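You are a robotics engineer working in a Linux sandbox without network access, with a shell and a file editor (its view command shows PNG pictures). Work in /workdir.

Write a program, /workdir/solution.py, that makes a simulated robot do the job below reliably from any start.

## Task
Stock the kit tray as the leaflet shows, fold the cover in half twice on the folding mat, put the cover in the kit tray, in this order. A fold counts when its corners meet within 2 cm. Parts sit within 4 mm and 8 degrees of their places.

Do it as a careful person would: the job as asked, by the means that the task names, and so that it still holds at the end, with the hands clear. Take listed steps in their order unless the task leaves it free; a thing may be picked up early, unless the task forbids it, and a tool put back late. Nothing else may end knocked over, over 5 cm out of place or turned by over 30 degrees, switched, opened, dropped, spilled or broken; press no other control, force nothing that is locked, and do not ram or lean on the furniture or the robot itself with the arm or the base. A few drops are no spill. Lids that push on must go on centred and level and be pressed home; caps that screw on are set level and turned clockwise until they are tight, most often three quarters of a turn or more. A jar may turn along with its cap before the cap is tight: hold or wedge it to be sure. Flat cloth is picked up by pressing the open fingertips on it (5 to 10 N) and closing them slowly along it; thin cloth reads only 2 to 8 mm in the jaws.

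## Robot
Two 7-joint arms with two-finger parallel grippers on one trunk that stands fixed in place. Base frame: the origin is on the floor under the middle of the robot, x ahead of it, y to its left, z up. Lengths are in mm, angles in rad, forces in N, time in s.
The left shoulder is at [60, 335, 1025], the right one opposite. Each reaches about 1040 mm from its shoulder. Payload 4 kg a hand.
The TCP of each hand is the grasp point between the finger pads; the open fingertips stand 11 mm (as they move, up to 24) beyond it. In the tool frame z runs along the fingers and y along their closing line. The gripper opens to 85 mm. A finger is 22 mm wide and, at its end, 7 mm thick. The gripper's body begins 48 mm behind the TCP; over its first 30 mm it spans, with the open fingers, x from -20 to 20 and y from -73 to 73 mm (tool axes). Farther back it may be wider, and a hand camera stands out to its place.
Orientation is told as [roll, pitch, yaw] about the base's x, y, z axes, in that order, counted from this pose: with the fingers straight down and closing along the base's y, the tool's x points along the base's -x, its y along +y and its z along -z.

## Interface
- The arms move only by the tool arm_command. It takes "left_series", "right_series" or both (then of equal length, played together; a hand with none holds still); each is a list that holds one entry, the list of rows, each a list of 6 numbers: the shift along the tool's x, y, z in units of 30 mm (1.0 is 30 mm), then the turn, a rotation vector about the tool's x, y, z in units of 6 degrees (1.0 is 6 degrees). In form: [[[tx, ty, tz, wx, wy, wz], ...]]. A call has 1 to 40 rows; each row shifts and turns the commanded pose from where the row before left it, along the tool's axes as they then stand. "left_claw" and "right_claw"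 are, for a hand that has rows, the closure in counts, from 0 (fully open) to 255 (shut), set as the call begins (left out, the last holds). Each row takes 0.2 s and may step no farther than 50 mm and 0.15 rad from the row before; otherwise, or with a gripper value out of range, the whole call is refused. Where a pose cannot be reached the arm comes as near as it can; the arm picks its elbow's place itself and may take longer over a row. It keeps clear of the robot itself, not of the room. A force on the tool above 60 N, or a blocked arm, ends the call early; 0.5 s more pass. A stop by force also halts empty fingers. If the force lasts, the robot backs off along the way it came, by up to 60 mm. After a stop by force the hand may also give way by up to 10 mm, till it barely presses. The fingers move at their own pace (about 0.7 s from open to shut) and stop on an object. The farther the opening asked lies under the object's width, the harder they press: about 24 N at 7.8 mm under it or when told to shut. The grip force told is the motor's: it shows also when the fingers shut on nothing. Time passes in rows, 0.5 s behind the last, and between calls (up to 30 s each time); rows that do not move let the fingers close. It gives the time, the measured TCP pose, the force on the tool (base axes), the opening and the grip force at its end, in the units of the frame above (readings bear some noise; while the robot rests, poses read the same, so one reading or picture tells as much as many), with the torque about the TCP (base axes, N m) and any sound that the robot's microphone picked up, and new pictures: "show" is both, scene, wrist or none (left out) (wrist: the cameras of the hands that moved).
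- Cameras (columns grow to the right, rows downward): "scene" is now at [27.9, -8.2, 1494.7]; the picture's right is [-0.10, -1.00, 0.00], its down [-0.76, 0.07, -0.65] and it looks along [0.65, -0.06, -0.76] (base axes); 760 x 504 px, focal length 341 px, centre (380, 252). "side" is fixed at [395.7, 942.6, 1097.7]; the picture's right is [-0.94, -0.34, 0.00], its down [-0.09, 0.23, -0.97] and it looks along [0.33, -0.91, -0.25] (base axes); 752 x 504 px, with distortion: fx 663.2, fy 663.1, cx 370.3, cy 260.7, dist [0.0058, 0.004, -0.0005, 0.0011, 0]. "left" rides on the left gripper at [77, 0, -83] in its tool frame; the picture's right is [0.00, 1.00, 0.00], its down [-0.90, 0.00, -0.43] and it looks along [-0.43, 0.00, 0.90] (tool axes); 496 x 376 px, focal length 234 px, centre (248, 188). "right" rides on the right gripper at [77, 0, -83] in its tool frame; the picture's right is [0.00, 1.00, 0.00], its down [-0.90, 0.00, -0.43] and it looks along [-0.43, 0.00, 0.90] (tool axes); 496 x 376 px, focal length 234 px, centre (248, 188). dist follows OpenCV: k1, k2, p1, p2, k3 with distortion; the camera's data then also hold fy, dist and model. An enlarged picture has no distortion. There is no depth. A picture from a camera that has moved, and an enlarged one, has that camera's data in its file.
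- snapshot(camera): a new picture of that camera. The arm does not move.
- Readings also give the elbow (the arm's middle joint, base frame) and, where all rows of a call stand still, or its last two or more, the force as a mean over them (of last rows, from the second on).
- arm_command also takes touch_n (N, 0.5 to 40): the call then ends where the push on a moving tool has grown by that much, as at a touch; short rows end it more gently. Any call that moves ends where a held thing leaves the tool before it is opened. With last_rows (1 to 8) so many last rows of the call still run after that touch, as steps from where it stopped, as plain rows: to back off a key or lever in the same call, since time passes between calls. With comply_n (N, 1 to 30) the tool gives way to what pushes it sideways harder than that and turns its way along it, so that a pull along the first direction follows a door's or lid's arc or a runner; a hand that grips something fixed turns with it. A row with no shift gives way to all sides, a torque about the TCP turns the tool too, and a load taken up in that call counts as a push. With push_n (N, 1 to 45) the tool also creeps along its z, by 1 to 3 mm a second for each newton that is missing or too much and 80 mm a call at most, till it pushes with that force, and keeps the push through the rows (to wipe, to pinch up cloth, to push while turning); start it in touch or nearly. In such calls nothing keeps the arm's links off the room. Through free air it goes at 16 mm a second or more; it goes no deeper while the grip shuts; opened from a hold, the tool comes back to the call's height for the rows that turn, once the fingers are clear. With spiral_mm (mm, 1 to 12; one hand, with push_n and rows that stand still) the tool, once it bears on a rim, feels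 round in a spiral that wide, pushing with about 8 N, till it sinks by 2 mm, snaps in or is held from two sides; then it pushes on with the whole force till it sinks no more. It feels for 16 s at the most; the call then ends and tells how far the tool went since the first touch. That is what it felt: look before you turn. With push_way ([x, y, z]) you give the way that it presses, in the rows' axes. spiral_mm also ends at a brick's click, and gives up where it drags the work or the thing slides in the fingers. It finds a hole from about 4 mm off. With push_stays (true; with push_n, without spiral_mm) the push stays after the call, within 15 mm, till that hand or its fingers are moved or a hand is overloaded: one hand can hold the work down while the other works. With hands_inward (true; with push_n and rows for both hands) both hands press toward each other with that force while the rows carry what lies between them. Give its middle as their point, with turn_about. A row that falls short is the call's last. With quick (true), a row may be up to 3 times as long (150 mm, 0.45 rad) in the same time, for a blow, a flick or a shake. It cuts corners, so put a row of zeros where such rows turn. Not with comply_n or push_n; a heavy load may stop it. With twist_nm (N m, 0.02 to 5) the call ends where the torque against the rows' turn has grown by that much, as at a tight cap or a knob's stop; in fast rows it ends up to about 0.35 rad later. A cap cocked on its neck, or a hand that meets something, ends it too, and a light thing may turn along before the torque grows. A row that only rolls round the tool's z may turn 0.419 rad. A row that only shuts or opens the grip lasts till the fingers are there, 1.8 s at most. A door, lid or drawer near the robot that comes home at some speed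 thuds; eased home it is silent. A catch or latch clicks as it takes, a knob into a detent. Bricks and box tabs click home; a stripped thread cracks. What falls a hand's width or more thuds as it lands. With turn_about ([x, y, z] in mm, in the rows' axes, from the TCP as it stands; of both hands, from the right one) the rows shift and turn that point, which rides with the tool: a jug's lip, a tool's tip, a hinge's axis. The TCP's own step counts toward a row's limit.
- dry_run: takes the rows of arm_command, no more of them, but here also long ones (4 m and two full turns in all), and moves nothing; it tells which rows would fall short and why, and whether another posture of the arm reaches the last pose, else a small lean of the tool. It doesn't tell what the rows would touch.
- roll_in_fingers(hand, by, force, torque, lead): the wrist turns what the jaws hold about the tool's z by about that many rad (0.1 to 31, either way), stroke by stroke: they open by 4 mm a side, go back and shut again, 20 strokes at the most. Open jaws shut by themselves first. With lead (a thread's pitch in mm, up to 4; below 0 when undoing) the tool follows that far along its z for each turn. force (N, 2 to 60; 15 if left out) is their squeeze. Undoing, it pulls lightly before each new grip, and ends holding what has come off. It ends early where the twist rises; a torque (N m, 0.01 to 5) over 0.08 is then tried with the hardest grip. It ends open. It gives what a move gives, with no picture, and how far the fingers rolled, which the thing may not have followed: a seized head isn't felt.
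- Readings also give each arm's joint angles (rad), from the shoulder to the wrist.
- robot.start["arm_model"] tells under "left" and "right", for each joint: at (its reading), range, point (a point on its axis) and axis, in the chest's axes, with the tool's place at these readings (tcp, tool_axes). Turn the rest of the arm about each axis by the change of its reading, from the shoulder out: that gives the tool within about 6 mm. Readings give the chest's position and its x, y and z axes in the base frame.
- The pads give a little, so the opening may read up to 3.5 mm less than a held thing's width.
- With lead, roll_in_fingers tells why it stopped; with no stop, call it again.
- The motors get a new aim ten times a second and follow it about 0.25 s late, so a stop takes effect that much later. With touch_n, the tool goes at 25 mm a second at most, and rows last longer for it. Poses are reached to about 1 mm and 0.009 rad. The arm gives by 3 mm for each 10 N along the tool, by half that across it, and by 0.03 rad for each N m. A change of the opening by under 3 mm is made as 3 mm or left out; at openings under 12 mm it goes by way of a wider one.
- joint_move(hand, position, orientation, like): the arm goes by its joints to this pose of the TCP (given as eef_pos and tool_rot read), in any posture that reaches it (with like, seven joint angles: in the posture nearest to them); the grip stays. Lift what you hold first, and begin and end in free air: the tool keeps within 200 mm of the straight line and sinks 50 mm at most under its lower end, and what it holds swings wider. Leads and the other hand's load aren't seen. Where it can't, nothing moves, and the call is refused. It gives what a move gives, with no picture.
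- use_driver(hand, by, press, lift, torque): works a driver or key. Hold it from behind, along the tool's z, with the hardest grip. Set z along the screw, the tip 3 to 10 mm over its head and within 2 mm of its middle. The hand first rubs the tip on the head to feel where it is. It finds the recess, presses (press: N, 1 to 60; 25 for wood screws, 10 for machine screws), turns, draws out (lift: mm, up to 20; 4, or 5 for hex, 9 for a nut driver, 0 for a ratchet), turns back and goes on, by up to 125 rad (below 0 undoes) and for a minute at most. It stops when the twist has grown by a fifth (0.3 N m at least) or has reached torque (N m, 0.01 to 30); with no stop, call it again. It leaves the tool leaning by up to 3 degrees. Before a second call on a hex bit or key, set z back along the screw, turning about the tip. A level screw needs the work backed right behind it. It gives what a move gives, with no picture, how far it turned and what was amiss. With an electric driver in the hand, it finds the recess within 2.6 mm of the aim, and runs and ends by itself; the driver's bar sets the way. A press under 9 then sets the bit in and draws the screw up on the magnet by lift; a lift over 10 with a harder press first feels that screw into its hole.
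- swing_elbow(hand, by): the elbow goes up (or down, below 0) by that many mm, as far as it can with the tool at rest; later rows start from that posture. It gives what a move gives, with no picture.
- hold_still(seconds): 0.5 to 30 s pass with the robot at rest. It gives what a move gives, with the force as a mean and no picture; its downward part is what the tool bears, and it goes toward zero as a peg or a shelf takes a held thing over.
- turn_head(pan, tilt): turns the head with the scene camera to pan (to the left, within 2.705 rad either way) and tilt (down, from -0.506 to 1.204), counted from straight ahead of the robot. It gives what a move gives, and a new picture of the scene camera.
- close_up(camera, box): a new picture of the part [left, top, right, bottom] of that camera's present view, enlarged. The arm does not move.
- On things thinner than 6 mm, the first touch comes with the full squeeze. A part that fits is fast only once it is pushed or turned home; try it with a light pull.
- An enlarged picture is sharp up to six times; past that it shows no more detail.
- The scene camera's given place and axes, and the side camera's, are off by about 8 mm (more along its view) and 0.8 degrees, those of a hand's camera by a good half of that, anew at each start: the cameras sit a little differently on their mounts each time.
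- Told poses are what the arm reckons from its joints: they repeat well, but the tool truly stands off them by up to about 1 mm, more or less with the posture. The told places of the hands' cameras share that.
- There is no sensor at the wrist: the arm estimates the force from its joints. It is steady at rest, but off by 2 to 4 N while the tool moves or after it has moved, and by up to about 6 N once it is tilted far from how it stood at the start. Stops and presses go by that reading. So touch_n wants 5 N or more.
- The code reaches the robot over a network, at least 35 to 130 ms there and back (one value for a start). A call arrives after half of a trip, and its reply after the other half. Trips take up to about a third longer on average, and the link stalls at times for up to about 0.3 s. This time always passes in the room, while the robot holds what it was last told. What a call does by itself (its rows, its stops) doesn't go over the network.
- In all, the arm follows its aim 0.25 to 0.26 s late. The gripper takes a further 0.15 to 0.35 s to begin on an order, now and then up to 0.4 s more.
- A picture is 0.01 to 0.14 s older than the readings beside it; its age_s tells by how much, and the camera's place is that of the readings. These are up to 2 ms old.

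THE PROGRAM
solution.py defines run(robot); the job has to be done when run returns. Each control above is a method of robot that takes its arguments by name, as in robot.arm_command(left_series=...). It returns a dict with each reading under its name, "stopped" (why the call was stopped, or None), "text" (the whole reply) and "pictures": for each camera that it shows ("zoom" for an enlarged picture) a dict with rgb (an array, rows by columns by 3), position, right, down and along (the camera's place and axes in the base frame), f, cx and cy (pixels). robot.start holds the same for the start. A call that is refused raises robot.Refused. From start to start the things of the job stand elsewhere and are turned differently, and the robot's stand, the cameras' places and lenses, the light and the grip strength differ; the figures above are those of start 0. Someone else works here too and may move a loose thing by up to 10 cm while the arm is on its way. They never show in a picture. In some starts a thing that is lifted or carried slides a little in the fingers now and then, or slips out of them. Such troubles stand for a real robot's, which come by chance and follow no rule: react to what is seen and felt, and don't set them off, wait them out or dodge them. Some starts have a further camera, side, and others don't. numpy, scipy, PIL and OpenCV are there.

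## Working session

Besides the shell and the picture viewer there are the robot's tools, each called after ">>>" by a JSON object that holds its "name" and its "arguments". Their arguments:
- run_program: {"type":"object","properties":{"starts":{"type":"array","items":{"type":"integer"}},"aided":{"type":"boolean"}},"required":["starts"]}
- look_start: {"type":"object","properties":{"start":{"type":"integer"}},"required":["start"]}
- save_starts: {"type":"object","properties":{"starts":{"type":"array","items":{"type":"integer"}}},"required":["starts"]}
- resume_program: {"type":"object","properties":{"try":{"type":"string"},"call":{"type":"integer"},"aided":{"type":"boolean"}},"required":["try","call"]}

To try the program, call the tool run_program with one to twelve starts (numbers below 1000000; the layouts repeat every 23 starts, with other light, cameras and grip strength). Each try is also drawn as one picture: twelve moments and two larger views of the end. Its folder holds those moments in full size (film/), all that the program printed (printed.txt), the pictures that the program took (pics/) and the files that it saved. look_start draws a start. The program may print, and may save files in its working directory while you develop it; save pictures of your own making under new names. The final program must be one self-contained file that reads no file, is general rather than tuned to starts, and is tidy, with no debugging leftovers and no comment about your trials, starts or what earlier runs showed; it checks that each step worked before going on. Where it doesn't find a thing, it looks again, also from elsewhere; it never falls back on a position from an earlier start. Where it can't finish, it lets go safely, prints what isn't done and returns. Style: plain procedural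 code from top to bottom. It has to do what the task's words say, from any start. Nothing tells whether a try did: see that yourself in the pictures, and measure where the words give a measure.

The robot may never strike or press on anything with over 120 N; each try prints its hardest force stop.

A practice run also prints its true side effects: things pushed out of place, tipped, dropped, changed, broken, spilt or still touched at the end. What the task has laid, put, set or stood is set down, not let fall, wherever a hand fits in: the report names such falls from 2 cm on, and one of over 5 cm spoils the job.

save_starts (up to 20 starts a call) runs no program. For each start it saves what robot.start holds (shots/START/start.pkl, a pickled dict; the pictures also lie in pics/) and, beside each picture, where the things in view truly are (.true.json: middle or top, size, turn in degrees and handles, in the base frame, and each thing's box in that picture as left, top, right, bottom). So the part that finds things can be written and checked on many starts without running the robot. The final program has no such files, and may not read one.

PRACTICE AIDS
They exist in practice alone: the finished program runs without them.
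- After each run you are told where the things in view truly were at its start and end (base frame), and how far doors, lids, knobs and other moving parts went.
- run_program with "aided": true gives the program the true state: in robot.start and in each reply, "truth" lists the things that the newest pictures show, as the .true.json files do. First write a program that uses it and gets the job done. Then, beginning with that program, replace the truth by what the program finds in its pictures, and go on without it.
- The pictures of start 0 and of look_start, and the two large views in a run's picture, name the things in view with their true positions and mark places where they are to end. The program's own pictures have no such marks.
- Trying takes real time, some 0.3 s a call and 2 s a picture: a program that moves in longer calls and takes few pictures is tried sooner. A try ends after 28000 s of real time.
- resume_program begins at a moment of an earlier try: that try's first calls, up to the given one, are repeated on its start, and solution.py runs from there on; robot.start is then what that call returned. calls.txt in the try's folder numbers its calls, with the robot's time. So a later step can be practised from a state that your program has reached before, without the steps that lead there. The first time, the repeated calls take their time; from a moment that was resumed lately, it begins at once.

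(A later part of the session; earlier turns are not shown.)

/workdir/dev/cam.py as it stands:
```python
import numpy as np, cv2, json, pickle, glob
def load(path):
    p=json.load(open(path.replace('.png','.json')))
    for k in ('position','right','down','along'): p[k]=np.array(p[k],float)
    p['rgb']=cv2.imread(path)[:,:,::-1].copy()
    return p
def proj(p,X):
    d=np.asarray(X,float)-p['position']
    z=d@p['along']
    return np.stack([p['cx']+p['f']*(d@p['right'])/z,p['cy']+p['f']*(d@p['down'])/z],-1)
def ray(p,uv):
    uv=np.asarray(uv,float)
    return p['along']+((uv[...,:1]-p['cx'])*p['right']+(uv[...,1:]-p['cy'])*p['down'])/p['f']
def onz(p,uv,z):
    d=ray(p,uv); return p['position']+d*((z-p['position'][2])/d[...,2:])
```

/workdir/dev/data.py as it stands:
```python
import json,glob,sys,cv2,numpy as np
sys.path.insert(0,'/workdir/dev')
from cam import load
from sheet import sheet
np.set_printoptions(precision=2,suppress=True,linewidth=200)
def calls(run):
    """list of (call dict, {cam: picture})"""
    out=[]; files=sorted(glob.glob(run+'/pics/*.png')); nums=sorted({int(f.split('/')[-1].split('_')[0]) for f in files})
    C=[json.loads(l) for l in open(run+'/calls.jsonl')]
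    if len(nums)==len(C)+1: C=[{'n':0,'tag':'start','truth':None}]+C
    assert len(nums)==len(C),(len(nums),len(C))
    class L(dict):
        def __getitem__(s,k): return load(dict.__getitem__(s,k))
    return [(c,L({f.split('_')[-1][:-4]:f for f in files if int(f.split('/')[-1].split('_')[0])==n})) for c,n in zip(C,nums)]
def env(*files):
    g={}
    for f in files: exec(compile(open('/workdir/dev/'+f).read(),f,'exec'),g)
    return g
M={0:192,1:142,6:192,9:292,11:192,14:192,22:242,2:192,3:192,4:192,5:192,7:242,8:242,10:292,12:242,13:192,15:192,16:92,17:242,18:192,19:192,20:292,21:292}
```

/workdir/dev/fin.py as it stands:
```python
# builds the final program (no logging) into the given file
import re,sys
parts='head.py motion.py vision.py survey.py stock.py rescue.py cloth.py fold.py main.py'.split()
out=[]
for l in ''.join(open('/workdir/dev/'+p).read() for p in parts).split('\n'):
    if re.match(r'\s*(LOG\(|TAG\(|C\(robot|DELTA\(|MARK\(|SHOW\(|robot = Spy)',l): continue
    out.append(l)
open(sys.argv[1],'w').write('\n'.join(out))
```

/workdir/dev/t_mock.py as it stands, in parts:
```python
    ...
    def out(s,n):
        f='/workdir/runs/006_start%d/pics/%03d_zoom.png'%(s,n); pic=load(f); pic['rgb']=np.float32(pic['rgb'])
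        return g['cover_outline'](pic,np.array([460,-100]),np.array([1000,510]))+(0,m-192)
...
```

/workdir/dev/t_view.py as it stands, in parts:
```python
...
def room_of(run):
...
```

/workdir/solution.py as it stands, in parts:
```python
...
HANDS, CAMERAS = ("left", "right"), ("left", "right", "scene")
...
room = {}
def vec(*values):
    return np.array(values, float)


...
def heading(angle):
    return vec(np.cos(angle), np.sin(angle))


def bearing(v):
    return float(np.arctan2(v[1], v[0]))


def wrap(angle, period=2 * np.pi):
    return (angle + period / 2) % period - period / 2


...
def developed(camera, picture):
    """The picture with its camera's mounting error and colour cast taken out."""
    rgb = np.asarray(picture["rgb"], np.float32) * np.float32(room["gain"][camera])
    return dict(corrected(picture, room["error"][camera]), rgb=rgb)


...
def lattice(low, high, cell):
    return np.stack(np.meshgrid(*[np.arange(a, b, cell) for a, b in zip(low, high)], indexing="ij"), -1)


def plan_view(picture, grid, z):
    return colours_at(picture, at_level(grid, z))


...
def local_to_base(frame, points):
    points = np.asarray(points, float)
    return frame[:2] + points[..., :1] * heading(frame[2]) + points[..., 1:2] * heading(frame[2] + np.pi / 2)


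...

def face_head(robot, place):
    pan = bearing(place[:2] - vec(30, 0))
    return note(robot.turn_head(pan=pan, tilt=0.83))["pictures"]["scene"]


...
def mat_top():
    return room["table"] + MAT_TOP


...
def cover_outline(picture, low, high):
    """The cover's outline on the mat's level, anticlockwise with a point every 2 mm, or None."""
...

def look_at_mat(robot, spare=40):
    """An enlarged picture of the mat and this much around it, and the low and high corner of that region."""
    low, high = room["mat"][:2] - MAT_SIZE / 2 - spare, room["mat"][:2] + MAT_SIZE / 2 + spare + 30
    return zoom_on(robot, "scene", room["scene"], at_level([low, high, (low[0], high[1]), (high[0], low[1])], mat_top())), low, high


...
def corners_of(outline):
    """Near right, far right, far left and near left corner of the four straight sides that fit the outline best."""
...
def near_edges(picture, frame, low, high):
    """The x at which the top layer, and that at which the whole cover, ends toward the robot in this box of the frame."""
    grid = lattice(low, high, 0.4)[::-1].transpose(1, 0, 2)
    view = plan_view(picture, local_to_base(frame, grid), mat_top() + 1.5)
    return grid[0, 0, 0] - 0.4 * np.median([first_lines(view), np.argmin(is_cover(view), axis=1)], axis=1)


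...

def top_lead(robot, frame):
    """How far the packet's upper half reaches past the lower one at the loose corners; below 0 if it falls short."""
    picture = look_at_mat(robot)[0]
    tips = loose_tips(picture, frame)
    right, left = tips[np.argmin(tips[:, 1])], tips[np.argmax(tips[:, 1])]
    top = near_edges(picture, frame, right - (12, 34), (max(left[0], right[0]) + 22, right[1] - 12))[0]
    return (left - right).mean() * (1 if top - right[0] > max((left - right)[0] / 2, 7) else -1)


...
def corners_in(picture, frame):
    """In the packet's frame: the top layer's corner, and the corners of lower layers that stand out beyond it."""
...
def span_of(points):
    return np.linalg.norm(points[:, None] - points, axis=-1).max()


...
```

```bash
cd /workdir/dev; sed "s#/workdir/dev/'+p#/workdir/dev/v055/'+p#" fin.py > /tmp/fin_old.py; python /tmp/fin_old.py /tmp/old.py
(OMP_NUM_THREADS=1 python t_replay.py /tmp/old.py 055_start168 2>&1 | grep -E "AssertionError|ended"; OMP_NUM_THREADS=1 python t_replay.py /tmp/old.py 055_start161 2>&1 | grep -E "AssertionError|ended") &
cat > t_same.py <<'E'
from data import *
from t_view import room_of
import re
def build(f):
    g={}; exec(compile(open(f).read(),f,'exec'),g); return g
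A,B=build('/tmp/old.py'),build('/tmp/final.py')
n_=0
for run in sorted(glob.glob('/workdir/runs/05[0-5]_*')):
    L=open(run+'/log.txt').read().split('\n')
    for i,l in enumerate(L):
        m=re.match(r'fallen (spool|coil|reel|box) \(array',l)
        if not m: continue
        n=max(int(x.split()[0][1:]) for x in L[:i] if x.startswith('#'))+1
        C={c['n']:(c,p) for c,p in calls(run)}; ks=[k for k in C if n-9<k<=n][-4:]
        R=room_of(run); mid=np.array(eval(re.search(r'\[.*?\]',l)[0])); out=[]
        for g in (A,B):
            g['room'].update(R,parts=[],stocked=[],held=None); g['now'].update(C[ks[-1]][0]['now'])
            V=[g['developed']('right',C[k][1]['right']) for k in ks]
            f=g['find_fallen'](V,m[1],mid); plan=f and g['plan_rescue'](m[1],*f); moves=[]
            g['move']=lambda r,goals,**k: moves.append(np.atleast_2d(goals['right'])[-1]) or True
            if plan: g['put_down'](None,m[1],np.zeros(3),g['axes'](plan[0]).T@f[1],plan[3])
            out.append((f and f[0],plan and plan[0],moves[:1],g['placing_yaw']('reel',-36,0,0),g['placing_yaw']('box',-108,0,0)))
        print(run[14:],m[1],str(out[0])==str(out[1]),out[1][0],'' if str(out[0])==str(out[1]) else out); n_+=1
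        break
    if n_>4: break
E
OMP_NUM_THREADS=1 timeout 200 python t_same.py; wait
```

```text
    try: g['run'](r); print('ended',r.i,len(C))
050_start90 spool True [ 639.7  -204.11  776.65] 
053_start126 coil True [ 669.7  -351.94  771.15] 
053_start132 coil True [ 617.79 -266.86  798.49] 
055_start164 reel False None [(array([ 660.75, -388.04,  758.78]), array([ 660.75, -388.04,  765.98,   -2.88,   -0.  ,   -0.  ]), [array([ 553.75, -508.04,  771.78,   -3.14,    0.  ,    0.  ])], np.float64(-2.4500000000000015), np.float64(-3.141592653589793)), (None, None, [], np.float64(-2.4500000000000015), np.float64(-3.141592653589793))]
    try: g['run'](r); print('ended',r.i,len(C))
```

```bash
cd /workdir/dev; OMP_NUM_THREADS=1 python t_replay.py /tmp/old.py 055_start168 2>&1 | head -20 | cut -c1-200; cat /tmp/fin_old.py | head -5
```

```text
/workdir/runs/055_start168 at 58 98 box -108.0 0.0 0 aceback (most recent call last):
  File "/workdir/dev/t_replay.py", line 48, in <module>
    try: g['run'](r); print('ended',r.i,len(C))
         ~~~~~~~~^^^
  File "final", line 1823, in run
  File "final", line 1797, in pack_cover
  File "final", line 1516, in feel_edge
  File "final", line 212, in move
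  File "/workdir/dev/t_replay.py", line 35, in arm_command
    if k.get('touch_n')==5 and ('left_series' in k and n>=5 or 'left_series' not in k and p[0]-g['lip_pose'](0,0,-26)[0]>489): stop='touch'; break
                                                                                               ~~~~~~~~~~~~~^^^^^^^^^
TypeError: lip_pose() missing 1 required positional argument: 'jaws'

not called ['yaw_for', 'arm_frames', 'follow', 'elbow_sag', 'is_thread', 'pixel_hull', 'look_again', 'label_is_upright', 'known_parts', 'block', 'blacked', 'showing_only', 'fit_fallen', 'find_stray_re
# builds the final program (no logging) into the given file
import re,sys
parts='head.py motion.py vision.py survey.py stock.py rescue.py cloth.py fold.py main.py'.split()
out=[]
for l in ''.join(open('/workdir/dev/v055/'+p).read() for p in parts).split('\n'):
```

```bash
cd /workdir/dev; sed -i "s/g\['lip_pose'\](0,0,-26)/g['lip_pose'](0,0,-26,56.)/" t_replay.py; for s in 168 161; do (OMP_NUM_THREADS=1 python t_replay.py /tmp/old.py 055_start$s 2>&1 | grep -E "^AssertionError|^ended") & done; wait
python fin.py /workdir/solution.py; cd /workdir; python -m py_compile solution.py; grep -nE "LOG|TAG|Spy|truth|DELTA|MARK|open\(" solution.py; wc -l solution.py; tail -42 solution.py
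```

```text
AssertionError: ('zoom', ['right'], 174, 'spread 1')
AssertionError: ('zoom', ['right'], 155, 'spread 0')
1941 solution.py
        corners = fold_cover(robot, limit)
        corners = None if corners is None else stow_cover(robot, corners)
        if corners is not None and match_corners(robot, "right", corners, limit) < min(limit, 20):
            return
    raise RuntimeError("the cover's corners could not be made to meet")


# ---- The whole job

def begin(robot):
    """Take the first readings, and start with nothing known of the room."""
    now.clear()
    room.clear()
    note(robot.start)
    room.update(arm_model=robot.start["arm_model"], stocked=[], held=None,
                error={camera: np.zeros(6) for camera in CAMERAS}, gain={camera: np.ones(3) for camera in CAMERAS})


def stand_down(robot):
    """Let go of whatever is still held, and take the hands clear."""
    try:
        if room["held"]:
            empty_hand(robot)
        give_up_hold(robot)
        park(robot)
    except robot.Refused as trouble:
        print("The hands could not be parked: %s" % trouble)


def run(robot):
    """Do the steps in their order; if one cannot be done, say what is left and stop safely."""
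    begin(robot)
    steps = [(survey, "finding the things"), (stock_tray, "stocking the kit tray"),
             (pack_cover, "folding the cover and putting it in the tray")]
    for index, (step, _) in enumerate(steps):
        try:
            step(robot)
        except Exception as trouble:
            print("Not done: %s (%s)." % (", ".join(name for _, name in steps[index:]), trouble))
            break
    if "mat" in room:
        stand_down(robot)
```

>>> {"name": "run_program", "arguments": {"starts": [171,172,173,174,175,176,177,178,179,180,181,182]}}

```text
start 171: the program ran to its end; ended at 1210 s after 616 calls; force stops 0; side effects: none; picture: runs/056_start171/film.png
truly, at the start (base frame, mm): thread spool middle [640.0, -40.0, 773.0], turned -153.0 degrees; webbing coil middle [567.0, -219.0, 752.0], turned -69.0 degrees; piping reel middle [531.0, -4.0, 752.0], turned -89.0 degrees; webbing coil middle [559.0, -327.0, 752.0], turned 69.0 degrees; piping reel middle [531.0, -484.0, 752.0], turned -146.0 degrees; tack box middle [620.0, -443.0, 762.0], turned -69.0 degrees; cover middle [696.0, 282.0, 765.0], its own corners [[769.0, 327.0, 743.0], [753.0, 194.0, 743.0], [736.0, 264.0, 766.0], [624.0, 362.0, 743.0]], 19% lying open; folding mat top [718.0, 292.0, 742.0], turned -90.0 degrees; kit tray top [818.0, -248.0, 744.0], turned -90.0 degrees; kit tray middle [778.0, -248.0, 765.0], turned -90.0 degrees
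truly, at the end (base frame, mm): thread spool middle [661.0, -140.0, 777.0], turned -149.0 degrees; webbing coil middle [661.0, -211.0, 781.0], turned -65.0 degrees; piping reel middle [661.0, -284.0, 756.0], turned -95.0 degrees; webbing coil middle [661.0, -212.0, 756.0], turned 64.0 degrees; piping reel middle [661.0, -284.0, 781.0], turned -143.0 degrees; tack box middle [660.0, -356.0, 766.0], turned -90.0 degrees; cover middle [802.0, -249.0, 749.0], its own corners [[708.0, -159.0, 749.0], [715.0, -180.0, 748.0], [709.0, -173.0, 745.0], [710.0, -164.0, 751.0]], 25% lying open; folding mat top [718.0, 292.0, 742.0], turned -90.0 degrees; kit tray top [818.0, -248.0, 744.0], turned -90.0 degrees; kit tray middle [778.0, -248.0, 765.0], turned -90.0 degrees

start 172: the program ran to its end; ended at 754 s after 386 calls; force stops 0; side effects: none; picture: runs/056_start172/film.png
truly, at the start (base frame, mm): thread spool middle [510.0, -126.0, 773.0], turned -164.0 degrees; webbing coil middle [669.0, -123.0, 752.0], turned 0.0 degrees; piping reel middle [588.0, -147.0, 752.0], turned -96.0 degrees; webbing coil middle [564.0, -449.0, 752.0], turned 155.0 degrees; piping reel middle [559.0, -267.0, 752.0], turned -110.0 degrees; tack box middle [578.0, -564.0, 762.0], turned -10.0 degrees; cover middle [675.0, 274.0, 764.0], its own corners [[758.0, 306.0, 743.0], [704.0, 183.0, 743.0], [708.0, 241.0, 784.0], [574.0, 354.0, 743.0]], 23% lying open; kit tray top [818.0, -348.0, 744.0], turned -90.0 degrees; kit tray middle [778.0, -348.0, 765.0], turned -90.0 degrees
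truly, at the end (base frame, mm): thread spool middle [661.0, -239.0, 777.0], turned -161.0 degrees; webbing coil middle [660.0, -312.0, 781.0], turned 4.0 degrees; piping reel middle [660.0, -384.0, 781.0], turned -94.0 degrees; webbing coil middle [661.0, -312.0, 756.0], turned 167.0 degrees; piping reel middle [661.0, -384.0, 756.0], turned -115.0 degrees; tack box middle [659.0, -455.0, 766.0], turned -90.0 degrees; cover middle [761.0, 66.0, 749.0], its own corners [[669.0, 158.0, 750.0], [663.0, 152.0, 760.0], [674.0, 156.0, 743.0], [682.0, 142.0, 751.0]], 26% lying open; folding mat top [718.0, 192.0, 742.0], turned -90.0 degrees; kit tray top [818.0, -348.0, 744.0], turned -90.0 degrees; kit tray middle [778.0, -348.0, 765.0], turned -90.0 degrees
Not done: folding the cover and putting it in the tray (it found no way there; nothing moved).

start 173: the program ran to its end; ended at 1436 s after 714 calls; force stops 0; side effects: none; picture: runs/056_start173/film.png
truly, at the start (base frame, mm): thread spool middle [537.0, -358.0, 773.0], turned -9.0 degrees; webbing coil middle [527.0, -58.0, 752.0], turned 22.0 degrees; piping reel middle [688.0, -75.0, 752.0], turned 138.0 degrees; webbing coil middle [567.0, -142.0, 752.0], turned 39.0 degrees; piping reel middle [552.0, -231.0, 752.0], turned -59.0 degrees; tack box middle [565.0, -494.0, 762.0], turned -70.0 degrees; cover middle [681.0, 249.0, 764.0], its own corners [[769.0, 273.0, 743.0], [726.0, 149.0, 743.0], [694.0, 200.0, 783.0], [612.0, 357.0, 756.0]], 22% lying open; kit tray top [818.0, -298.0, 744.0], turned -90.0 degrees
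truly, at the end (base frame, mm): thread spool middle [659.0, -190.0, 777.0], turned -6.0 degrees; webbing coil middle [660.0, -262.0, 756.0], turned 19.0 degrees; piping reel middle [660.0, -334.0, 781.0], turned 141.0 degrees; webbing coil middle [661.0, -261.0, 781.0], turned 42.0 degrees; piping reel middle [659.0, -334.0, 756.0], turned -65.0 degrees; tack box middle [661.0, -407.0, 766.0], turned -89.0 degrees; cover middle [805.0, -298.0, 749.0], its own corners [[702.0, -223.0, 770.0], [719.0, -212.0, 746.0], [715.0, -219.0, 754.0], [703.0, -225.0, 759.0]], 26% lying open; folding mat top [718.0, 242.0, 742.0], turned -90.0 degrees; kit tray top [818.0, -298.0, 744.0], turned -90.0 degrees; kit tray middle [778.0, -298.0, 765.0], turned -90.0 degrees
Not done: folding the cover and putting it in the tray (the cover's corners could not be made to meet).

start 174: the program ran to its end; ended at 1455 s after 720 calls; force stops 0; side effects: none; picture: runs/056_start174/film.png
truly, at the start (base frame, mm): thread spool middle [628.0, -588.0, 773.0], turned -25.0 degrees; webbing coil middle [688.0, -87.0, 752.0], turned -101.0 degrees; piping reel middle [612.0, -156.0, 752.0], turned -15.0 degrees; webbing coil middle [551.0, -501.0, 752.0], turned 123.0 degrees; piping reel middle [531.0, -313.0, 752.0], turned 7.0 degrees; tack box middle [526.0, -604.0, 762.0], turned -178.0 degrees; cover middle [708.0, 252.0, 769.0], its own corners [[805.0, 252.0, 743.0], [704.0, 158.0, 743.0], [751.0, 161.0, 759.0], [677.0, 367.0, 745.0]], 21% lying open; folding mat top [718.0, 192.0, 742.0], turned -90.0 degrees; kit tray top [818.0, -348.0, 744.0], turned -90.0 degrees; kit tray middle [778.0, -348.0, 765.0], turned -90.0 degrees
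truly, at the end (base frame, mm): thread spool middle [659.0, -241.0, 777.0], turned -22.0 degrees; webbing coil middle [660.0, -312.0, 781.0], turned -97.0 degrees; piping reel middle [659.0, -385.0, 756.0], turned -35.0 degrees; webbing coil middle [660.0, -312.0, 756.0], turned 117.0 degrees; piping reel middle [660.0, -384.0, 781.0], turned 11.0 degrees; tack box middle [659.0, -457.0, 766.0], turned 90.0 degrees; cover middle [772.0, 54.0, 749.0], its own corners [[676.0, 148.0, 743.0], [720.0, 141.0, 761.0], [699.0, 158.0, 745.0], [665.0, 123.0, 761.0]], 27% lying open; folding mat top [718.0, 192.0, 742.0], turned -90.0 degrees; kit tray top [818.0, -348.0, 744.0], turned -90.0 degrees; kit tray middle [778.0, -348.0, 765.0], turned -90.0 degrees
Not done: folding the cover and putting it in the tray (the cover's corners could not be made to meet).

start 175: the program ran to its end; ended at 846 s after 429 calls; force stops 0; side effects: none; picture: runs/056_start175/film.png
truly, at the start (base frame, mm): thread spool middle [564.0, -101.0, 773.0], turned -171.0 degrees; webbing coil middle [639.0, -123.0, 752.0], turned 11.0 degrees; piping reel middle [550.0, -199.0, 752.0], turned -66.0 degrees; webbing coil middle [698.0, -579.0, 752.0], turned -136.0 degrees; piping reel middle [553.0, -346.0, 752.0], turned 123.0 degrees; tack box middle [560.0, -459.0, 762.0], turned 141.0 degrees; cover middle [690.0, 195.0, 764.0], its own corners [[771.0, 226.0, 743.0], [741.0, 99.0, 743.0], [706.0, 175.0, 789.0], [620.0, 250.0, 743.0]], 21% lying open; kit tray top [818.0, -348.0, 744.0], turned -90.0 degrees; kit tray middle [778.0, -348.0, 765.0], turned -90.0 degrees
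truly, at the end (base frame, mm): thread spool middle [661.0, -240.0, 777.0], turned -168.0 degrees; webbing coil middle [661.0, -312.0, 756.0], turned 5.0 degrees; piping reel middle [660.0, -383.0, 756.0], turned -71.0 degrees; webbing coil middle [659.0, -312.0, 781.0], turned -133.0 degrees; piping reel middle [661.0, -384.0, 781.0], turned 126.0 degrees; tack box middle [659.0, -456.0, 766.0], turned 90.0 degrees; cover middle [816.0, -345.0, 751.0], its own corners [[724.0, -254.0, 755.0], [735.0, -260.0, 746.0], [733.0, -254.0, 745.0], [733.0, -245.0, 763.0]], 24% lying open; folding mat top [718.0, 192.0, 742.0], turned -90.0 degrees; kit tray top [818.0, -348.0, 744.0], turned -90.0 degrees; kit tray middle [778.0, -348.0, 765.0], turned -90.0 degrees

start 176: the program ran to its end; ended at 933 s after 488 calls; force stops 0; side effects: none; picture: runs/056_start176/film.png
truly, at the start (base frame, mm): thread spool middle [631.0, -74.0, 774.0], turned -135.0 degrees; webbing coil middle [722.0, -142.0, 752.0], turned -86.0 degrees; piping reel middle [604.0, -149.0, 752.0], turned 27.0 degrees; webbing coil middle [561.0, -342.0, 752.0], turned -74.0 degrees; piping reel middle [541.0, -239.0, 752.0], turned -107.0 degrees; tack box middle [729.0, -593.0, 762.0], turned -108.0 degrees; cover middle [669.0, 286.0, 762.0], its own corners [[758.0, 315.0, 743.0], [707.0, 194.0, 743.0], [666.0, 253.0, 802.0], [597.0, 391.0, 743.0]], 27% lying open; folding mat top [718.0, 192.0, 742.0], turned -90.0 degrees; kit tray top [818.0, -348.0, 744.0], turned -90.0 degrees; kit tray middle [778.0, -348.0, 765.0], turned -90.0 degrees
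truly, at the end (base frame, mm): thread spool middle [661.0, -239.0, 777.0], turned -132.0 degrees; webbing coil middle [660.0, -311.0, 781.0], turned -83.0 degrees; piping reel middle [661.0, -384.0, 756.0], turned 22.0 degrees; webbing coil middle [660.0, -313.0, 756.0], turned -80.0 degrees; piping reel middle [660.0, -384.0, 781.0], turned -104.0 degrees; tack box middle [660.0, -456.0, 766.0], turned -90.0 degrees; cover middle [803.0, -354.0, 752.0], its own corners [[728.0, -268.0, 746.0], [720.0, -264.0, 768.0], [716.0, -260.0, 752.0], [709.0, -268.0, 752.0]], 23% lying open; folding mat top [718.0, 192.0, 742.0], turned -90.0 degrees; kit tray top [818.0, -348.0, 744.0], turned -90.0 degrees; kit tray middle [778.0, -348.0, 765.0], turned -90.0 degrees

start 177: the program ran to its end; ended at 560 s after 307 calls; force stops 0; side effects: none; picture: runs/056_start177/film.png
truly, at the start (base frame, mm): thread spool middle [566.0, -448.0, 773.0], turned 49.0 degrees; webbing coil middle [543.0, -212.0, 752.0], turned -106.0 degrees; piping reel middle [752.0, -212.0, 752.0], turned 132.0 degrees; webbing coil middle [565.0, -528.0, 752.0], turned 67.0 degrees; piping reel middle [558.0, -320.0, 752.0], turned 136.0 degrees; tack box middle [570.0, -678.0, 762.0], turned -79.0 degrees; cover middle [656.0, 75.0, 763.0], its own corners [[756.0, 109.0, 744.0], [692.0, -17.0, 743.0], [668.0, 51.0, 795.0], [538.0, 203.0, 743.0]], 29% lying open; kit tray top [818.0, -448.0, 744.0], turned -90.0 degrees; kit tray middle [778.0, -448.0, 765.0], turned -90.0 degrees
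truly, at the end (base frame, mm): thread spool middle [659.0, -339.0, 777.0], turned 51.0 degrees; webbing coil middle [660.0, -411.0, 781.0], turned -103.0 degrees; piping reel middle [659.0, -483.0, 781.0], turned 135.0 degrees; webbing coil middle [660.0, -412.0, 756.0], turned 61.0 degrees; piping reel middle [660.0, -483.0, 756.0], turned 131.0 degrees; tack box middle [659.0, -556.0, 766.0], turned -90.0 degrees; cover middle [804.0, -423.0, 750.0], its own corners [[706.0, -332.0, 751.0], [715.0, -344.0, 747.0], [716.0, -344.0, 745.0], [719.0, -322.0, 761.0]], 25% lying open; folding mat top [718.0, 92.0, 742.0], turned -90.0 degrees; kit tray top [818.0, -448.0, 744.0], turned -90.0 degrees; kit tray middle [778.0, -448.0, 765.0], turned -90.0 degrees

start 178: the program ran to its end; ended at 945 s after 473 calls; force stops 0; side effects: none; picture: runs/056_start178/film.png
truly, at the start (base frame, mm): thread spool middle [703.0, -97.0, 773.0], turned 102.0 degrees; webbing coil middle [552.0, -57.0, 752.0], turned -15.0 degrees; piping reel middle [491.0, -150.0, 752.0], turned 32.0 degrees; webbing coil middle [617.0, -513.0, 752.0], turned -151.0 degrees; piping reel middle [561.0, -282.0, 752.0], turned -142.0 degrees; tack box middle [557.0, -380.0, 762.0], turned 46.0 degrees; cover middle [657.0, 202.0, 765.0], its own corners [[742.0, 239.0, 743.0], [683.0, 116.0, 743.0], [686.0, 157.0, 806.0], [566.0, 273.0, 743.0]], 22% lying open; folding mat top [718.0, 242.0, 742.0], turned -90.0 degrees; kit tray top [818.0, -298.0, 744.0], turned -90.0 degrees; kit tray middle [778.0, -298.0, 765.0], turned -90.0 degrees
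truly, at the end (base frame, mm): thread spool middle [660.0, -189.0, 777.0], turned 105.0 degrees; webbing coil middle [660.0, -261.0, 756.0], turned -25.0 degrees; piping reel middle [661.0, -333.0, 781.0], turned 36.0 degrees; webbing coil middle [659.0, -261.0, 781.0], turned -148.0 degrees; piping reel middle [661.0, -334.0, 756.0], turned -147.0 degrees; tack box middle [660.0, -405.0, 766.0], turned 90.0 degrees; cover middle [804.0, -294.0, 750.0], its own corners [[705.0, -209.0, 754.0], [716.0, -238.0, 750.0], [703.0, -216.0, 764.0], [703.0, -221.0, 752.0]], 23% lying open; folding mat top [718.0, 242.0, 742.0], turned -90.0 degrees; kit tray top [818.0, -298.0, 744.0], turned -90.0 degrees; kit tray middle [778.0, -298.0, 765.0], turned -90.0 degrees

start 179: the program ran to its end; ended at 1123 s after 589 calls; force stops 0; side effects: none; picture: runs/056_start179/film.png
truly, at the start (base frame, mm): thread spool middle [522.0, -617.0, 773.0], turned -85.0 degrees; webbing coil middle [572.0, -318.0, 752.0], turned 177.0 degrees; piping reel middle [636.0, -146.0, 752.0], turned 65.0 degrees; webbing coil middle [539.0, -418.0, 752.0], turned -95.0 degrees; piping reel middle [552.0, -188.0, 752.0], turned -133.0 degrees; tack box middle [583.0, -569.0, 762.0], turned 6.0 degrees; cover middle [710.0, 241.0, 763.0], its own corners [[789.0, 286.0, 743.0], [768.0, 154.0, 743.0], [721.0, 215.0, 794.0], [613.0, 304.0, 743.0]], 22% lying open; kit tray top [818.0, -348.0, 744.0], turned -90.0 degrees; kit tray middle [778.0, -348.0, 765.0], turned -90.0 degrees
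truly, at the end (base frame, mm): thread spool middle [661.0, -239.0, 777.0], turned -64.0 degrees; webbing coil middle [661.0, -311.0, 756.0], turned 172.0 degrees; piping reel middle [661.0, -384.0, 781.0], turned 68.0 degrees; webbing coil middle [660.0, -311.0, 781.0], turned -92.0 degrees; piping reel middle [660.0, -384.0, 756.0], turned -140.0 degrees; tack box middle [661.0, -456.0, 766.0], turned -90.0 degrees; cover middle [802.0, -347.0, 752.0], its own corners [[704.0, -268.0, 746.0], [724.0, -280.0, 757.0], [713.0, -269.0, 769.0], [706.0, -284.0, 745.0]], 22% lying open; folding mat top [718.0, 192.0, 742.0], turned -90.0 degrees; kit tray top [818.0, -348.0, 744.0], turned -90.0 degrees; kit tray middle [778.0, -348.0, 765.0], turned -90.0 degrees

start 180: the program ran to its end; ended at 1290 s after 640 calls; force stops 0; side effects: none; picture: runs/056_start180/film.png
truly, at the start (base frame, mm): thread spool middle [532.0, -356.0, 773.0], turned -96.0 degrees; webbing coil middle [549.0, -123.0, 752.0], turned -146.0 degrees; piping reel middle [646.0, -127.0, 752.0], turned -113.0 degrees; webbing coil middle [556.0, -447.0, 752.0], turned -123.0 degrees; piping reel middle [567.0, -277.0, 752.0], turned 76.0 degrees; tack box middle [631.0, -605.0, 762.0], turned -105.0 degrees; cover middle [651.0, 284.0, 764.0], its own corners [[749.0, 307.0, 744.0], [680.0, 189.0, 743.0], [662.0, 245.0, 802.0], [578.0, 375.0, 743.0]], 25% lying open; folding mat top [718.0, 192.0, 742.0], turned -90.0 degrees; kit tray top [818.0, -348.0, 744.0], turned -90.0 degrees; kit tray middle [778.0, -348.0, 765.0], turned -90.0 degrees
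truly, at the end (base frame, mm): thread spool middle [661.0, -240.0, 777.0], turned -93.0 degrees; webbing coil middle [661.0, -312.0, 781.0], turned -142.0 degrees; piping reel middle [661.0, -383.0, 781.0], turned -110.0 degrees; webbing coil middle [661.0, -312.0, 756.0], turned -129.0 degrees; piping reel middle [660.0, -384.0, 756.0], turned 71.0 degrees; tack box middle [659.0, -456.0, 766.0], turned -90.0 degrees; cover middle [809.0, -340.0, 752.0], its own corners [[714.0, -309.0, 750.0], [722.0, -262.0, 747.0], [703.0, -270.0, 760.0], [728.0, -259.0, 748.0]], 23% lying open; folding mat top [718.0, 192.0, 742.0], turned -90.0 degrees; kit tray top [818.0, -348.0, 744.0], turned -90.0 degrees; kit tray middle [778.0, -348.0, 765.0], turned -90.0 degrees
Not done: folding the cover and putting it in the tray (the cover's corners could not be made to meet).

start 181: the program ran to its end; ended at 1033 s after 540 calls; force stops 0; side effects: none; picture: runs/056_start181/film.png
truly, at the start (base frame, mm): thread spool middle [569.0, -408.0, 773.0], turned -30.0 degrees; webbing coil middle [547.0, -51.0, 752.0], turned -69.0 degrees; piping reel middle [668.0, -39.0, 752.0], turned 165.0 degrees; webbing coil middle [703.0, -496.0, 752.0], turned -110.0 degrees; piping reel middle [531.0, -322.0, 752.0], turned 84.0 degrees; tack box middle [530.0, -502.0, 762.0], turned -10.0 degrees; cover middle [678.0, 377.0, 765.0], its own corners [[758.0, 426.0, 743.0], [731.0, 289.0, 743.0], [718.0, 347.0, 799.0], [596.0, 438.0, 743.0]], 24% lying open; folding mat top [718.0, 292.0, 742.0], turned -90.0 degrees; kit tray top [818.0, -248.0, 744.0], turned -90.0 degrees; kit tray middle [778.0, -248.0, 765.0], turned -90.0 degrees
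truly, at the end (base frame, mm): thread spool middle [661.0, -139.0, 777.0], turned -25.0 degrees; webbing coil middle [661.0, -211.0, 756.0], turned -74.0 degrees; piping reel middle [661.0, -284.0, 781.0], turned 169.0 degrees; webbing coil middle [661.0, -211.0, 781.0], turned -107.0 degrees; piping reel middle [660.0, -284.0, 756.0], turned 78.0 degrees; tack box middle [658.0, -355.0, 766.0], turned -89.0 degrees; cover middle [741.0, 158.0, 747.0], its own corners [[641.0, 254.0, 743.0], [667.0, 257.0, 745.0], [666.0, 253.0, 747.0], [635.0, 234.0, 753.0]], 28% lying open; folding mat top [718.0, 292.0, 742.0], turned -90.0 degrees; kit tray top [818.0, -248.0, 744.0], turned -90.0 degrees; kit tray middle [778.0, -248.0, 765.0], turned -90.0 degrees
Not done: folding the cover and putting it in the tray (the cover's corners could not be made to meet).

start 182: the program ran to its end; ended at 1516 s after 708 calls; force stops 0; side effects: none; picture: runs/056_start182/film.png
truly, at the start (base frame, mm): thread spool middle [607.0, -534.0, 773.0], turned -93.0 degrees; webbing coil middle [640.0, -23.0, 752.0], turned 90.0 degrees; piping reel middle [565.0, -142.0, 752.0], turned -94.0 degrees; webbing coil middle [557.0, -305.0, 752.0], turned 178.0 degrees; piping reel middle [534.0, -221.0, 752.0], turned -144.0 degrees; tack box middle [603.0, -450.0, 762.0], turned 177.0 degrees; cover middle [674.0, 373.0, 763.0], its own corners [[758.0, 374.0, 743.0], [680.0, 270.0, 743.0], [698.0, 325.0, 791.0], [619.0, 486.0, 743.0]], 22% lying open; folding mat top [718.0, 292.0, 742.0], turned -90.0 degrees; kit tray top [818.0, -248.0, 744.0], turned -90.0 degrees
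truly, at the end (base frame, mm): thread spool middle [660.0, -141.0, 777.0], turned -120.0 degrees; webbing coil middle [659.0, -211.0, 781.0], turned 93.0 degrees; piping reel middle [660.0, -284.0, 781.0], turned -91.0 degrees; webbing coil middle [661.0, -211.0, 756.0], turned 173.0 degrees; piping reel middle [660.0, -284.0, 756.0], turned -149.0 degrees; tack box middle [661.0, -356.0, 766.0], turned 90.0 degrees; cover middle [742.0, 159.0, 749.0], its own corners [[644.0, 238.0, 745.0], [633.0, 252.0, 747.0], [665.0, 272.0, 752.0], [658.0, 214.0, 752.0]], 27% lying open; folding mat top [718.0, 292.0, 742.0], turned -90.0 degrees; kit tray top [818.0, -248.0, 744.0], turned -90.0 degrees; kit tray middle [778.0, -248.0, 765.0], turned -90.0 degrees
Not done: folding the cover and putting it in the tray (the cover's corners could not be made to meet).
```

```bash
cd /workdir; ls runs/056_start171 runs/056_start171/pics | head -30; sed -n 150,330p runs/056_start177/calls.txt | awk '{printf "%s:%s:%s ", $1,$2,substr($4,1,5)}'
```

```text
runs/056_start171:
calls.txt
film
film.png
pics
printed.txt
solution.py

runs/056_start171/pics:
000_left.json
000_left.png
000_right.json
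000_right.png
000_scene.json
000_scene.png
000_side.json
000_side.png
001_scene.json
001_scene.png
005_right.json
005_right.png
006_left.json
006_left.png
008_right.json
008_right.png
009_left.json
009_left.png
012_right.json
012_right.png
013_left.json
150:212.7:snaps 151:213.9:arm_c 152:215.9:arm_c 153:218.0:arm_c 154:221.4:arm_c 155:226.2:arm_c 156:232.4:arm_c 157:233.8:arm_c 158:235.6:arm_c 159:237.0:arm_c 160:238.8:arm_c 161:243.0:arm_c 162:243.1:close 163:246.8:arm_c 164:246.9:snaps 165:248.2:arm_c 166:250.2:arm_c 167:252.2:arm_c 168:252.3:snaps 169:253.6:arm_c 170:255.6:arm_c 171:257.6:arm_c 172:261.6:arm_c 173:265.1:arm_c 174:271.5:arm_c 175:273.5:arm_c 176:275.2:arm_c 177:276.8:arm_c 178:277.8:arm_c 179:282.3:arm_c 180:282.4:close 181:285.9:arm_c 182:285.9:snaps 183:287.1:arm_c 184:289.1:arm_c 185:291.1:arm_c 186:291.2:snaps 187:292.4:arm_c 188:294.4:arm_c 189:296.3:arm_c 190:299.6:arm_c 191:302.0:arm_c 192:308.4:arm_c 193:310.1:arm_c 194:311.8:arm_c 195:313.4:arm_c 196:314.4:arm_c 197:318.0:arm_c 198:318.1:close 199:321.6:arm_c 200:321.6:snaps 201:321.7:snaps 202:323.3:arm_c 203:325.2:arm_c 204:331.4:arm_c 205:333.2:arm_c 206:335.2:arm_c 207:337.8:arm_c 208:340.6:arm_c 209:344.3:arm_c 210:347.5:arm_c 211:349.3:arm_c 212:350.5:arm_c 213:353.5:arm_c 214:353.6:close 215:353.7:close 216:353.9:close 217:357.5:arm_c 218:357.6:snaps 219:364.1:arm_c 220:366.7:arm_c 221:368.2:arm_c 222:369.7:arm_c 223:371.2:arm_c 224:372.8:arm_c 225:373.6:arm_c 226:375.2:arm_c 227:377.2:arm_c 228:383.3:arm_c 229:386.6:arm_c 230:394.3:arm_c 231:395.2:swing 232:399.6:arm_c 233:401.8:swing 234:407.3:arm_c 235:410.7:arm_c 236:410.8:close 237:412.4:arm_c 238:415.3:arm_c 239:420.8:arm_c 240:420.9:close 241:425.7:arm_c 242:425.8:snaps 243:425.9:close 244:429.4:arm_c 245:430.8:arm_c 246:432.8:arm_c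 247:436.1:arm_c 248:438.9:arm_c 249:440.7:arm_c 250:442.3:arm_c 251:446.1:arm_c 252:446.2:snaps 253:446.3:close 254:450.2:arm_c 255:450.3:close 256:454.4:arm_c 257:454.5:snaps 258:455.6:arm_c 259:457.6:arm_c 260:459.6:arm_c 261:462.8:arm_c 262:465.4:arm_c 263:466.9:arm_c 264:470.9:arm_c 265:471.0:snaps 266:475.2:arm_c 267:475.3:snaps 268:476.3:arm_c 269:478.9:arm_c 270:480.8:arm_c 271:484.2:arm_c 272:486.0:arm_c 273:492.9:arm_c 274:494.7:arm_c 275:496.9:arm_c 276:500.5:arm_c 277:500.5:snaps 278:505.3:arm_c 279:505.4:snaps 280:505.5:close 281:508.5:arm_c 282:509.7:arm_c 283:511.7:arm_c 284:517.9:arm_c 285:521.1:arm_c 286:522.8:arm_c 287:524.4:arm_c 288:527.8:arm_c 289:527.9:snaps 290:528.0:close 291:531.0:arm_c 292:532.3:arm_c 293:534.3:arm_c 294:540.5:arm_c 295:543.1:arm_c 296:544.9:arm_c 297:546.5:arm_c 298:549.9:arm_c 299:550.0:snaps 300:550.0:close 301:551.8:arm_c 302:552.6:arm_c 303:555.9:arm_c 304:557.1:arm_c 305:558.1:arm_c 306:558.9:arm_c 307:559.7:arm_c 
```

```bash
cd /workdir/dev; diff <(cat v055/fold.py v055/cloth.py | sort -u) <(sort -u ../runs/055_start165/solution.py) | grep '^<' | head; cat cam.py sheet.py; cat ../runs/056_start177/pics/243_zoom.json; cat > t_56.py <<'E'
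from data import *
import os
rows=[];F=[];Ls=[]
for run in sorted(glob.glob('/workdir/runs/056_*')):
    L=[l.split() for l in open(run+'/calls.txt')]; name={int(l[0]):l[3] for l in L}
    seq=[]
    for f in sorted(glob.glob(run+'/pics/*_zoom.json')):
        n=int(os.path.basename(f)[:3]); j=json.load(open(f))
        if n<120: continue
        if j['position'][2]<1200:
            if j['position'][2]>930 and name[n-1]=='snapshot' and name[n-2]=='arm_command' and abs(j['along'][1])>0.3 and abs(j['position'][2]-942)<6:
                seq.append('%s%d'%('L' if os.path.exists(run+'/pics/%03d_left.json'%(n-1)) else 'R',n))
        elif name[n-1]=='close_up' and name.get(n+1)=='close_up': seq.append('|strip%d'%n)
        elif 'swing_elbow' in [name[k] for k in range(n-5,n)]: seq.append('lay%d'%n)
    print(run[-3:],*seq)
E
python t_56.py
```

```text
import numpy as np, cv2, json, pickle, glob
def load(path):
    p=json.load(open(path.replace('.png','.json')))
    for k in ('position','right','down','along'): p[k]=np.array(p[k],float)
    p['rgb']=cv2.imread(path)[:,:,::-1].copy()
    return p
def proj(p,X):
    d=np.asarray(X,float)-p['position']
    z=d@p['along']
    return np.stack([p['cx']+p['f']*(d@p['right'])/z,p['cy']+p['f']*(d@p['down'])/z],-1)
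def ray(p,uv):
    uv=np.asarray(uv,float)
    return p['along']+((uv[...,:1]-p['cx'])*p['right']+(uv[...,1:]-p['cy'])*p['down'])/p['f']
def onz(p,uv,z):
    d=ray(p,uv); return p['position']+d*((z-p['position'][2])/d[...,2:])
import sys,numpy as np,cv2
def sheet(files,out,cols=3,scale=1.0,crop=None,labels=None):
    ims=[]
    for i,f in enumerate(files):
        im=cv2.imread(f) if isinstance(f,str) else f
        if crop: im=im[crop[1]:crop[3],crop[0]:crop[2]]
        im=cv2.resize(im,None,fx=scale,fy=scale,interpolation=cv2.INTER_CUBIC if scale>1 else cv2.INTER_AREA)
        lab=labels[i] if labels else (f[-32:] if isinstance(f,str) else str(i))
        im=im.copy()
        cv2.putText(im,str(lab),(3,14),0,0.45,(0,0,0),3);cv2.putText(im,str(lab),(3,14),0,0.45,(0,255,255),1)
        ims.append(im)
    h=max(i.shape[0] for i in ims);w=max(i.shape[1] for i in ims)
    rows=(len(ims)+cols-1)//cols
    S=np.zeros((rows*h,cols*w,3),np.uint8)
    for i,im in enumerate(ims): S[i//cols*h:i//cols*h+im.shape[0],i%cols*w:i%cols*w+im.shape[1]]=im
    cv2.imwrite(out,S)
if __name__=='__main__':
    sheet(sys.argv[4:],sys.argv[1],int(sys.argv[2]),float(sys.argv[3]))cat: ../runs/056_start177/pics/243_zoom.json: No such file or directory
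Traceback (most recent call last):
  File "/workdir/dev/t_56.py", line 13, in <module>
    elif name[n-1]=='close_up' and name.get(n+1)=='close_up': seq.append('|strip%d'%n)
         ~~~~^^^^^
KeyError: 621
```

```bash
cd /workdir/dev; cat > t_56.py <<'E'
from data import *
import os,pickle
g={}; exec(compile(open('/workdir/solution.py').read(),'final','exec'),g)
globals().update({k:v for k,v in g.items() if not k.startswith('__') and k!='run'})
def pics(run):
    L=[l.split() for l in open(run+'/calls.txt')]; name={int(l[0]):l[3] for l in L}
    ns=[n for n in name if name[n] in('snapshot','close_up','turn_head')]
    fs=sorted(glob.glob(run+'/pics/*.png'),key=lambda f:int(os.path.basename(f).split('_')[0])); st=[f for f in fs if '/000_' in f]; fs=[f for f in fs if f not in st]
    assert len(ns)==len(fs),(len(ns),len(fs))
    return name,st,dict(zip(ns,fs))
def room_for(run):
    name,st,P=pics(run); it=iter(P.values())
    class R:
        start=dict(pictures={f.split('_')[-1][:-4]:load(f) for f in st})
        def snapshot(s,camera): return dict(pictures={camera:load(next(it))})
    room.clear(); room.update(stocked=[],held=None,error={c:np.zeros(6) for c in CAMERAS},gain={c:np.ones(3) for c in CAMERAS})
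    g['move']=lambda *a,**k:True; g['face_head']=lambda *a:load(next(it))
    g['survey'](R())
def events(run):
    name,st,P=pics(run); out=[]; ns=list(P)
    for i,n in enumerate(ns):
        f=P[n]
        if n<110 or not f.endswith('zoom.png'): continue
        j=json.load(open(f[:-3]+'json')); z=j['position'][2]
        if z<1200:
            if abs(z-942)<6 and abs(j['along'][1])>0.3 and 'turn_head' in [name[k] for k in range(10,n)]: out.append(('L' if 'left' in P[n-1] else 'R',n,f,P[ns[i-2]]))
        elif name.get(n+1)=='close_up' and name[n-1]=='close_up': out.append(('strip',n,f,P[n+1]))
        elif 'swing_elbow' in [name[k] for k in range(n-3,n)] and name[n-1]=='arm_command' : out.append(('lay',n,f,None))
    return out
if __name__=='__main__':
  for run in sys.argv[1:]:
    room_for(run); s=run[-3:]+' m%d'%room['mat'][1]; D=[]
    for kind,n,f,f2 in events(run):
        if kind=='strip':
            p=developed('scene',load(f)); o=cover_outline(p,room['mat'][:2]-500,room['mat'][:2]+500); c=corners_of(o); p=developed('scene',load(f2))
            e=[near_edges(p,np.r_[pl,0],(-25,-18),(50,18)) for pl in (c[0]+(0,32),c[3]-(0,32))]
            s+='\n   #%d halves %s'%(n,[round(a-b) for a,b in e])
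        elif kind=='lay':
            p=developed('scene',load(f)); g['look_at_mat']=lambda r:(p,)
            goal=vec(room["tray"][0] + 9 - 0.3 * max(room["mat"][1] - 170, 0), room["mat"][1] - 218)
            s+=' lay%+.0f'%g['top_lead'](None,np.r_[goal+(-92,180),0])
        else:
            hand='left' if kind=='L' else 'right'; raw=load(f); p=developed(hand,raw)
            ang=bearing(raw['right'])
            ang=wrap(ang,np.pi); org=raw['position'][:2]-(-40*heading(ang)+75*heading(ang+np.pi/2)); fr=np.r_[org,ang]
            top,lower=corners_in(p,fr); s+=' %s%d(%d;%d)'%(kind,n,span_of(np.r_[[top],lower]),span_of(lower))
            grid=lattice((-40,-55),(50,35),0.5); im=np.uint8(plan_view(p,local_to_base(fr,grid),mat_top()+1.5).clip(0,255))[::-1,::-1,::-1].copy()
            for q,col in [(top,(0,0,255))]+[(l,(255,0,0)) for l in lower]: cv2.circle(im,(int((35-q[1])*2),int((50-q[0])*2)),3,col,1)
            D.append((im,run[-3:]+kind+str(n)))
    print(s,flush=True); pickle.dump(D,open('/tmp/c%s.pkl'%run[-3:],'wb'))
E
export OMP_NUM_THREADS=1; python t_56.py ../runs/056_start17[1-6] > /tmp/o1.txt 2>&1 & python t_56.py ../runs/056_start17[7-9] ../runs/056_start18* > /tmp/o2.txt 2>&1; wait; cat /tmp/o1.txt /tmp/o2.txt
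```

```text
171 m292
   #335 halves [3, 2] lay+20 lay+12 lay+11 L376(11;0) L386(18;10) L396(22;10) L406(8;0)
   #539 halves [4, 4] lay+15 L572(15;0) L582(11;0) R599(9;0) R609(4;0)
172 m192
   #234 halves [4, 3] lay-0 L266(26;0)
   #351 halves [4, 3] lay+0
173 m241
   #286 halves [3, 3] lay+0
   #413 halves [3, 3] lay+0 L445(25;0)
   #531 halves [3, 3] lay+0
   #663 halves [14, 3] lay+16 L693(22;0)
174 m192
   #245 halves [4, 3] lay+13 L276(16;16) L286(14;0)
   #467 halves [4, 2] lay+0
   #596 halves [32, 3]
   #683 halves [16, 6] lay+17
175 m192
   #233 halves [5, 3] lay+0
   #331 halves [4, 3] lay+0 L365(21;0) L375(19;0) L385(20;0) L395(6;0) R412(21;0) R422(14;0)
176 m191
   #230 halves [3, 3] lay+0 L263(6;0) R280(25;0)
   #410 halves [3, 3] lay+0 L444(19;0) L454(7;0) R471(17;0) R481(14;11)
177 m93
   #215 halves [3, 3] lay-0 L243(25;0) L253(5;0) R280(38;0) R290(20;0) R300(10;0)
178 m242
   #240 halves [4, 3] lay+16 lay+17
   #354 halves [4, 3] lay+20 lay+18 lay+16 L409(28;16) L419(14;14) L429(15;15) R446(22;0) R456(11;0) R466(5;0)
179 m192
   #250 halves [3, 3] lay+0
   #366 halves [31, 2]
   #473 halves [4, 4] lay-9 L505(18;0) L515(32;0) L525(24;0) L535(4;0) R552(9;0) R562(38;0) R572(24;0) R582(17;0)
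180 m191
   #262 halves [3, 16]
   #388 halves [18, 4]
   #463 halves [17, 3]
   #532 halves [18, 4] lay+30 lay+0 L576(36;0) L586(11;0) R603(23;0) R613(22;0) R623(26;0) R633(41;0)
181 m291
   #278 halves [25, 3]
   #353 halves [13, 4]
   #426 halves [15, 4]
   #501 halves [3, 4] lay+12
182 m292
   #228 halves [3, 3] lay+0 lay+0 L259(1;0)
   #374 halves [3, 3] lay+0
   #541 halves [3, 2] lay+0
   #654 halves [18, 10] lay+26 lay+27 lay-28
```

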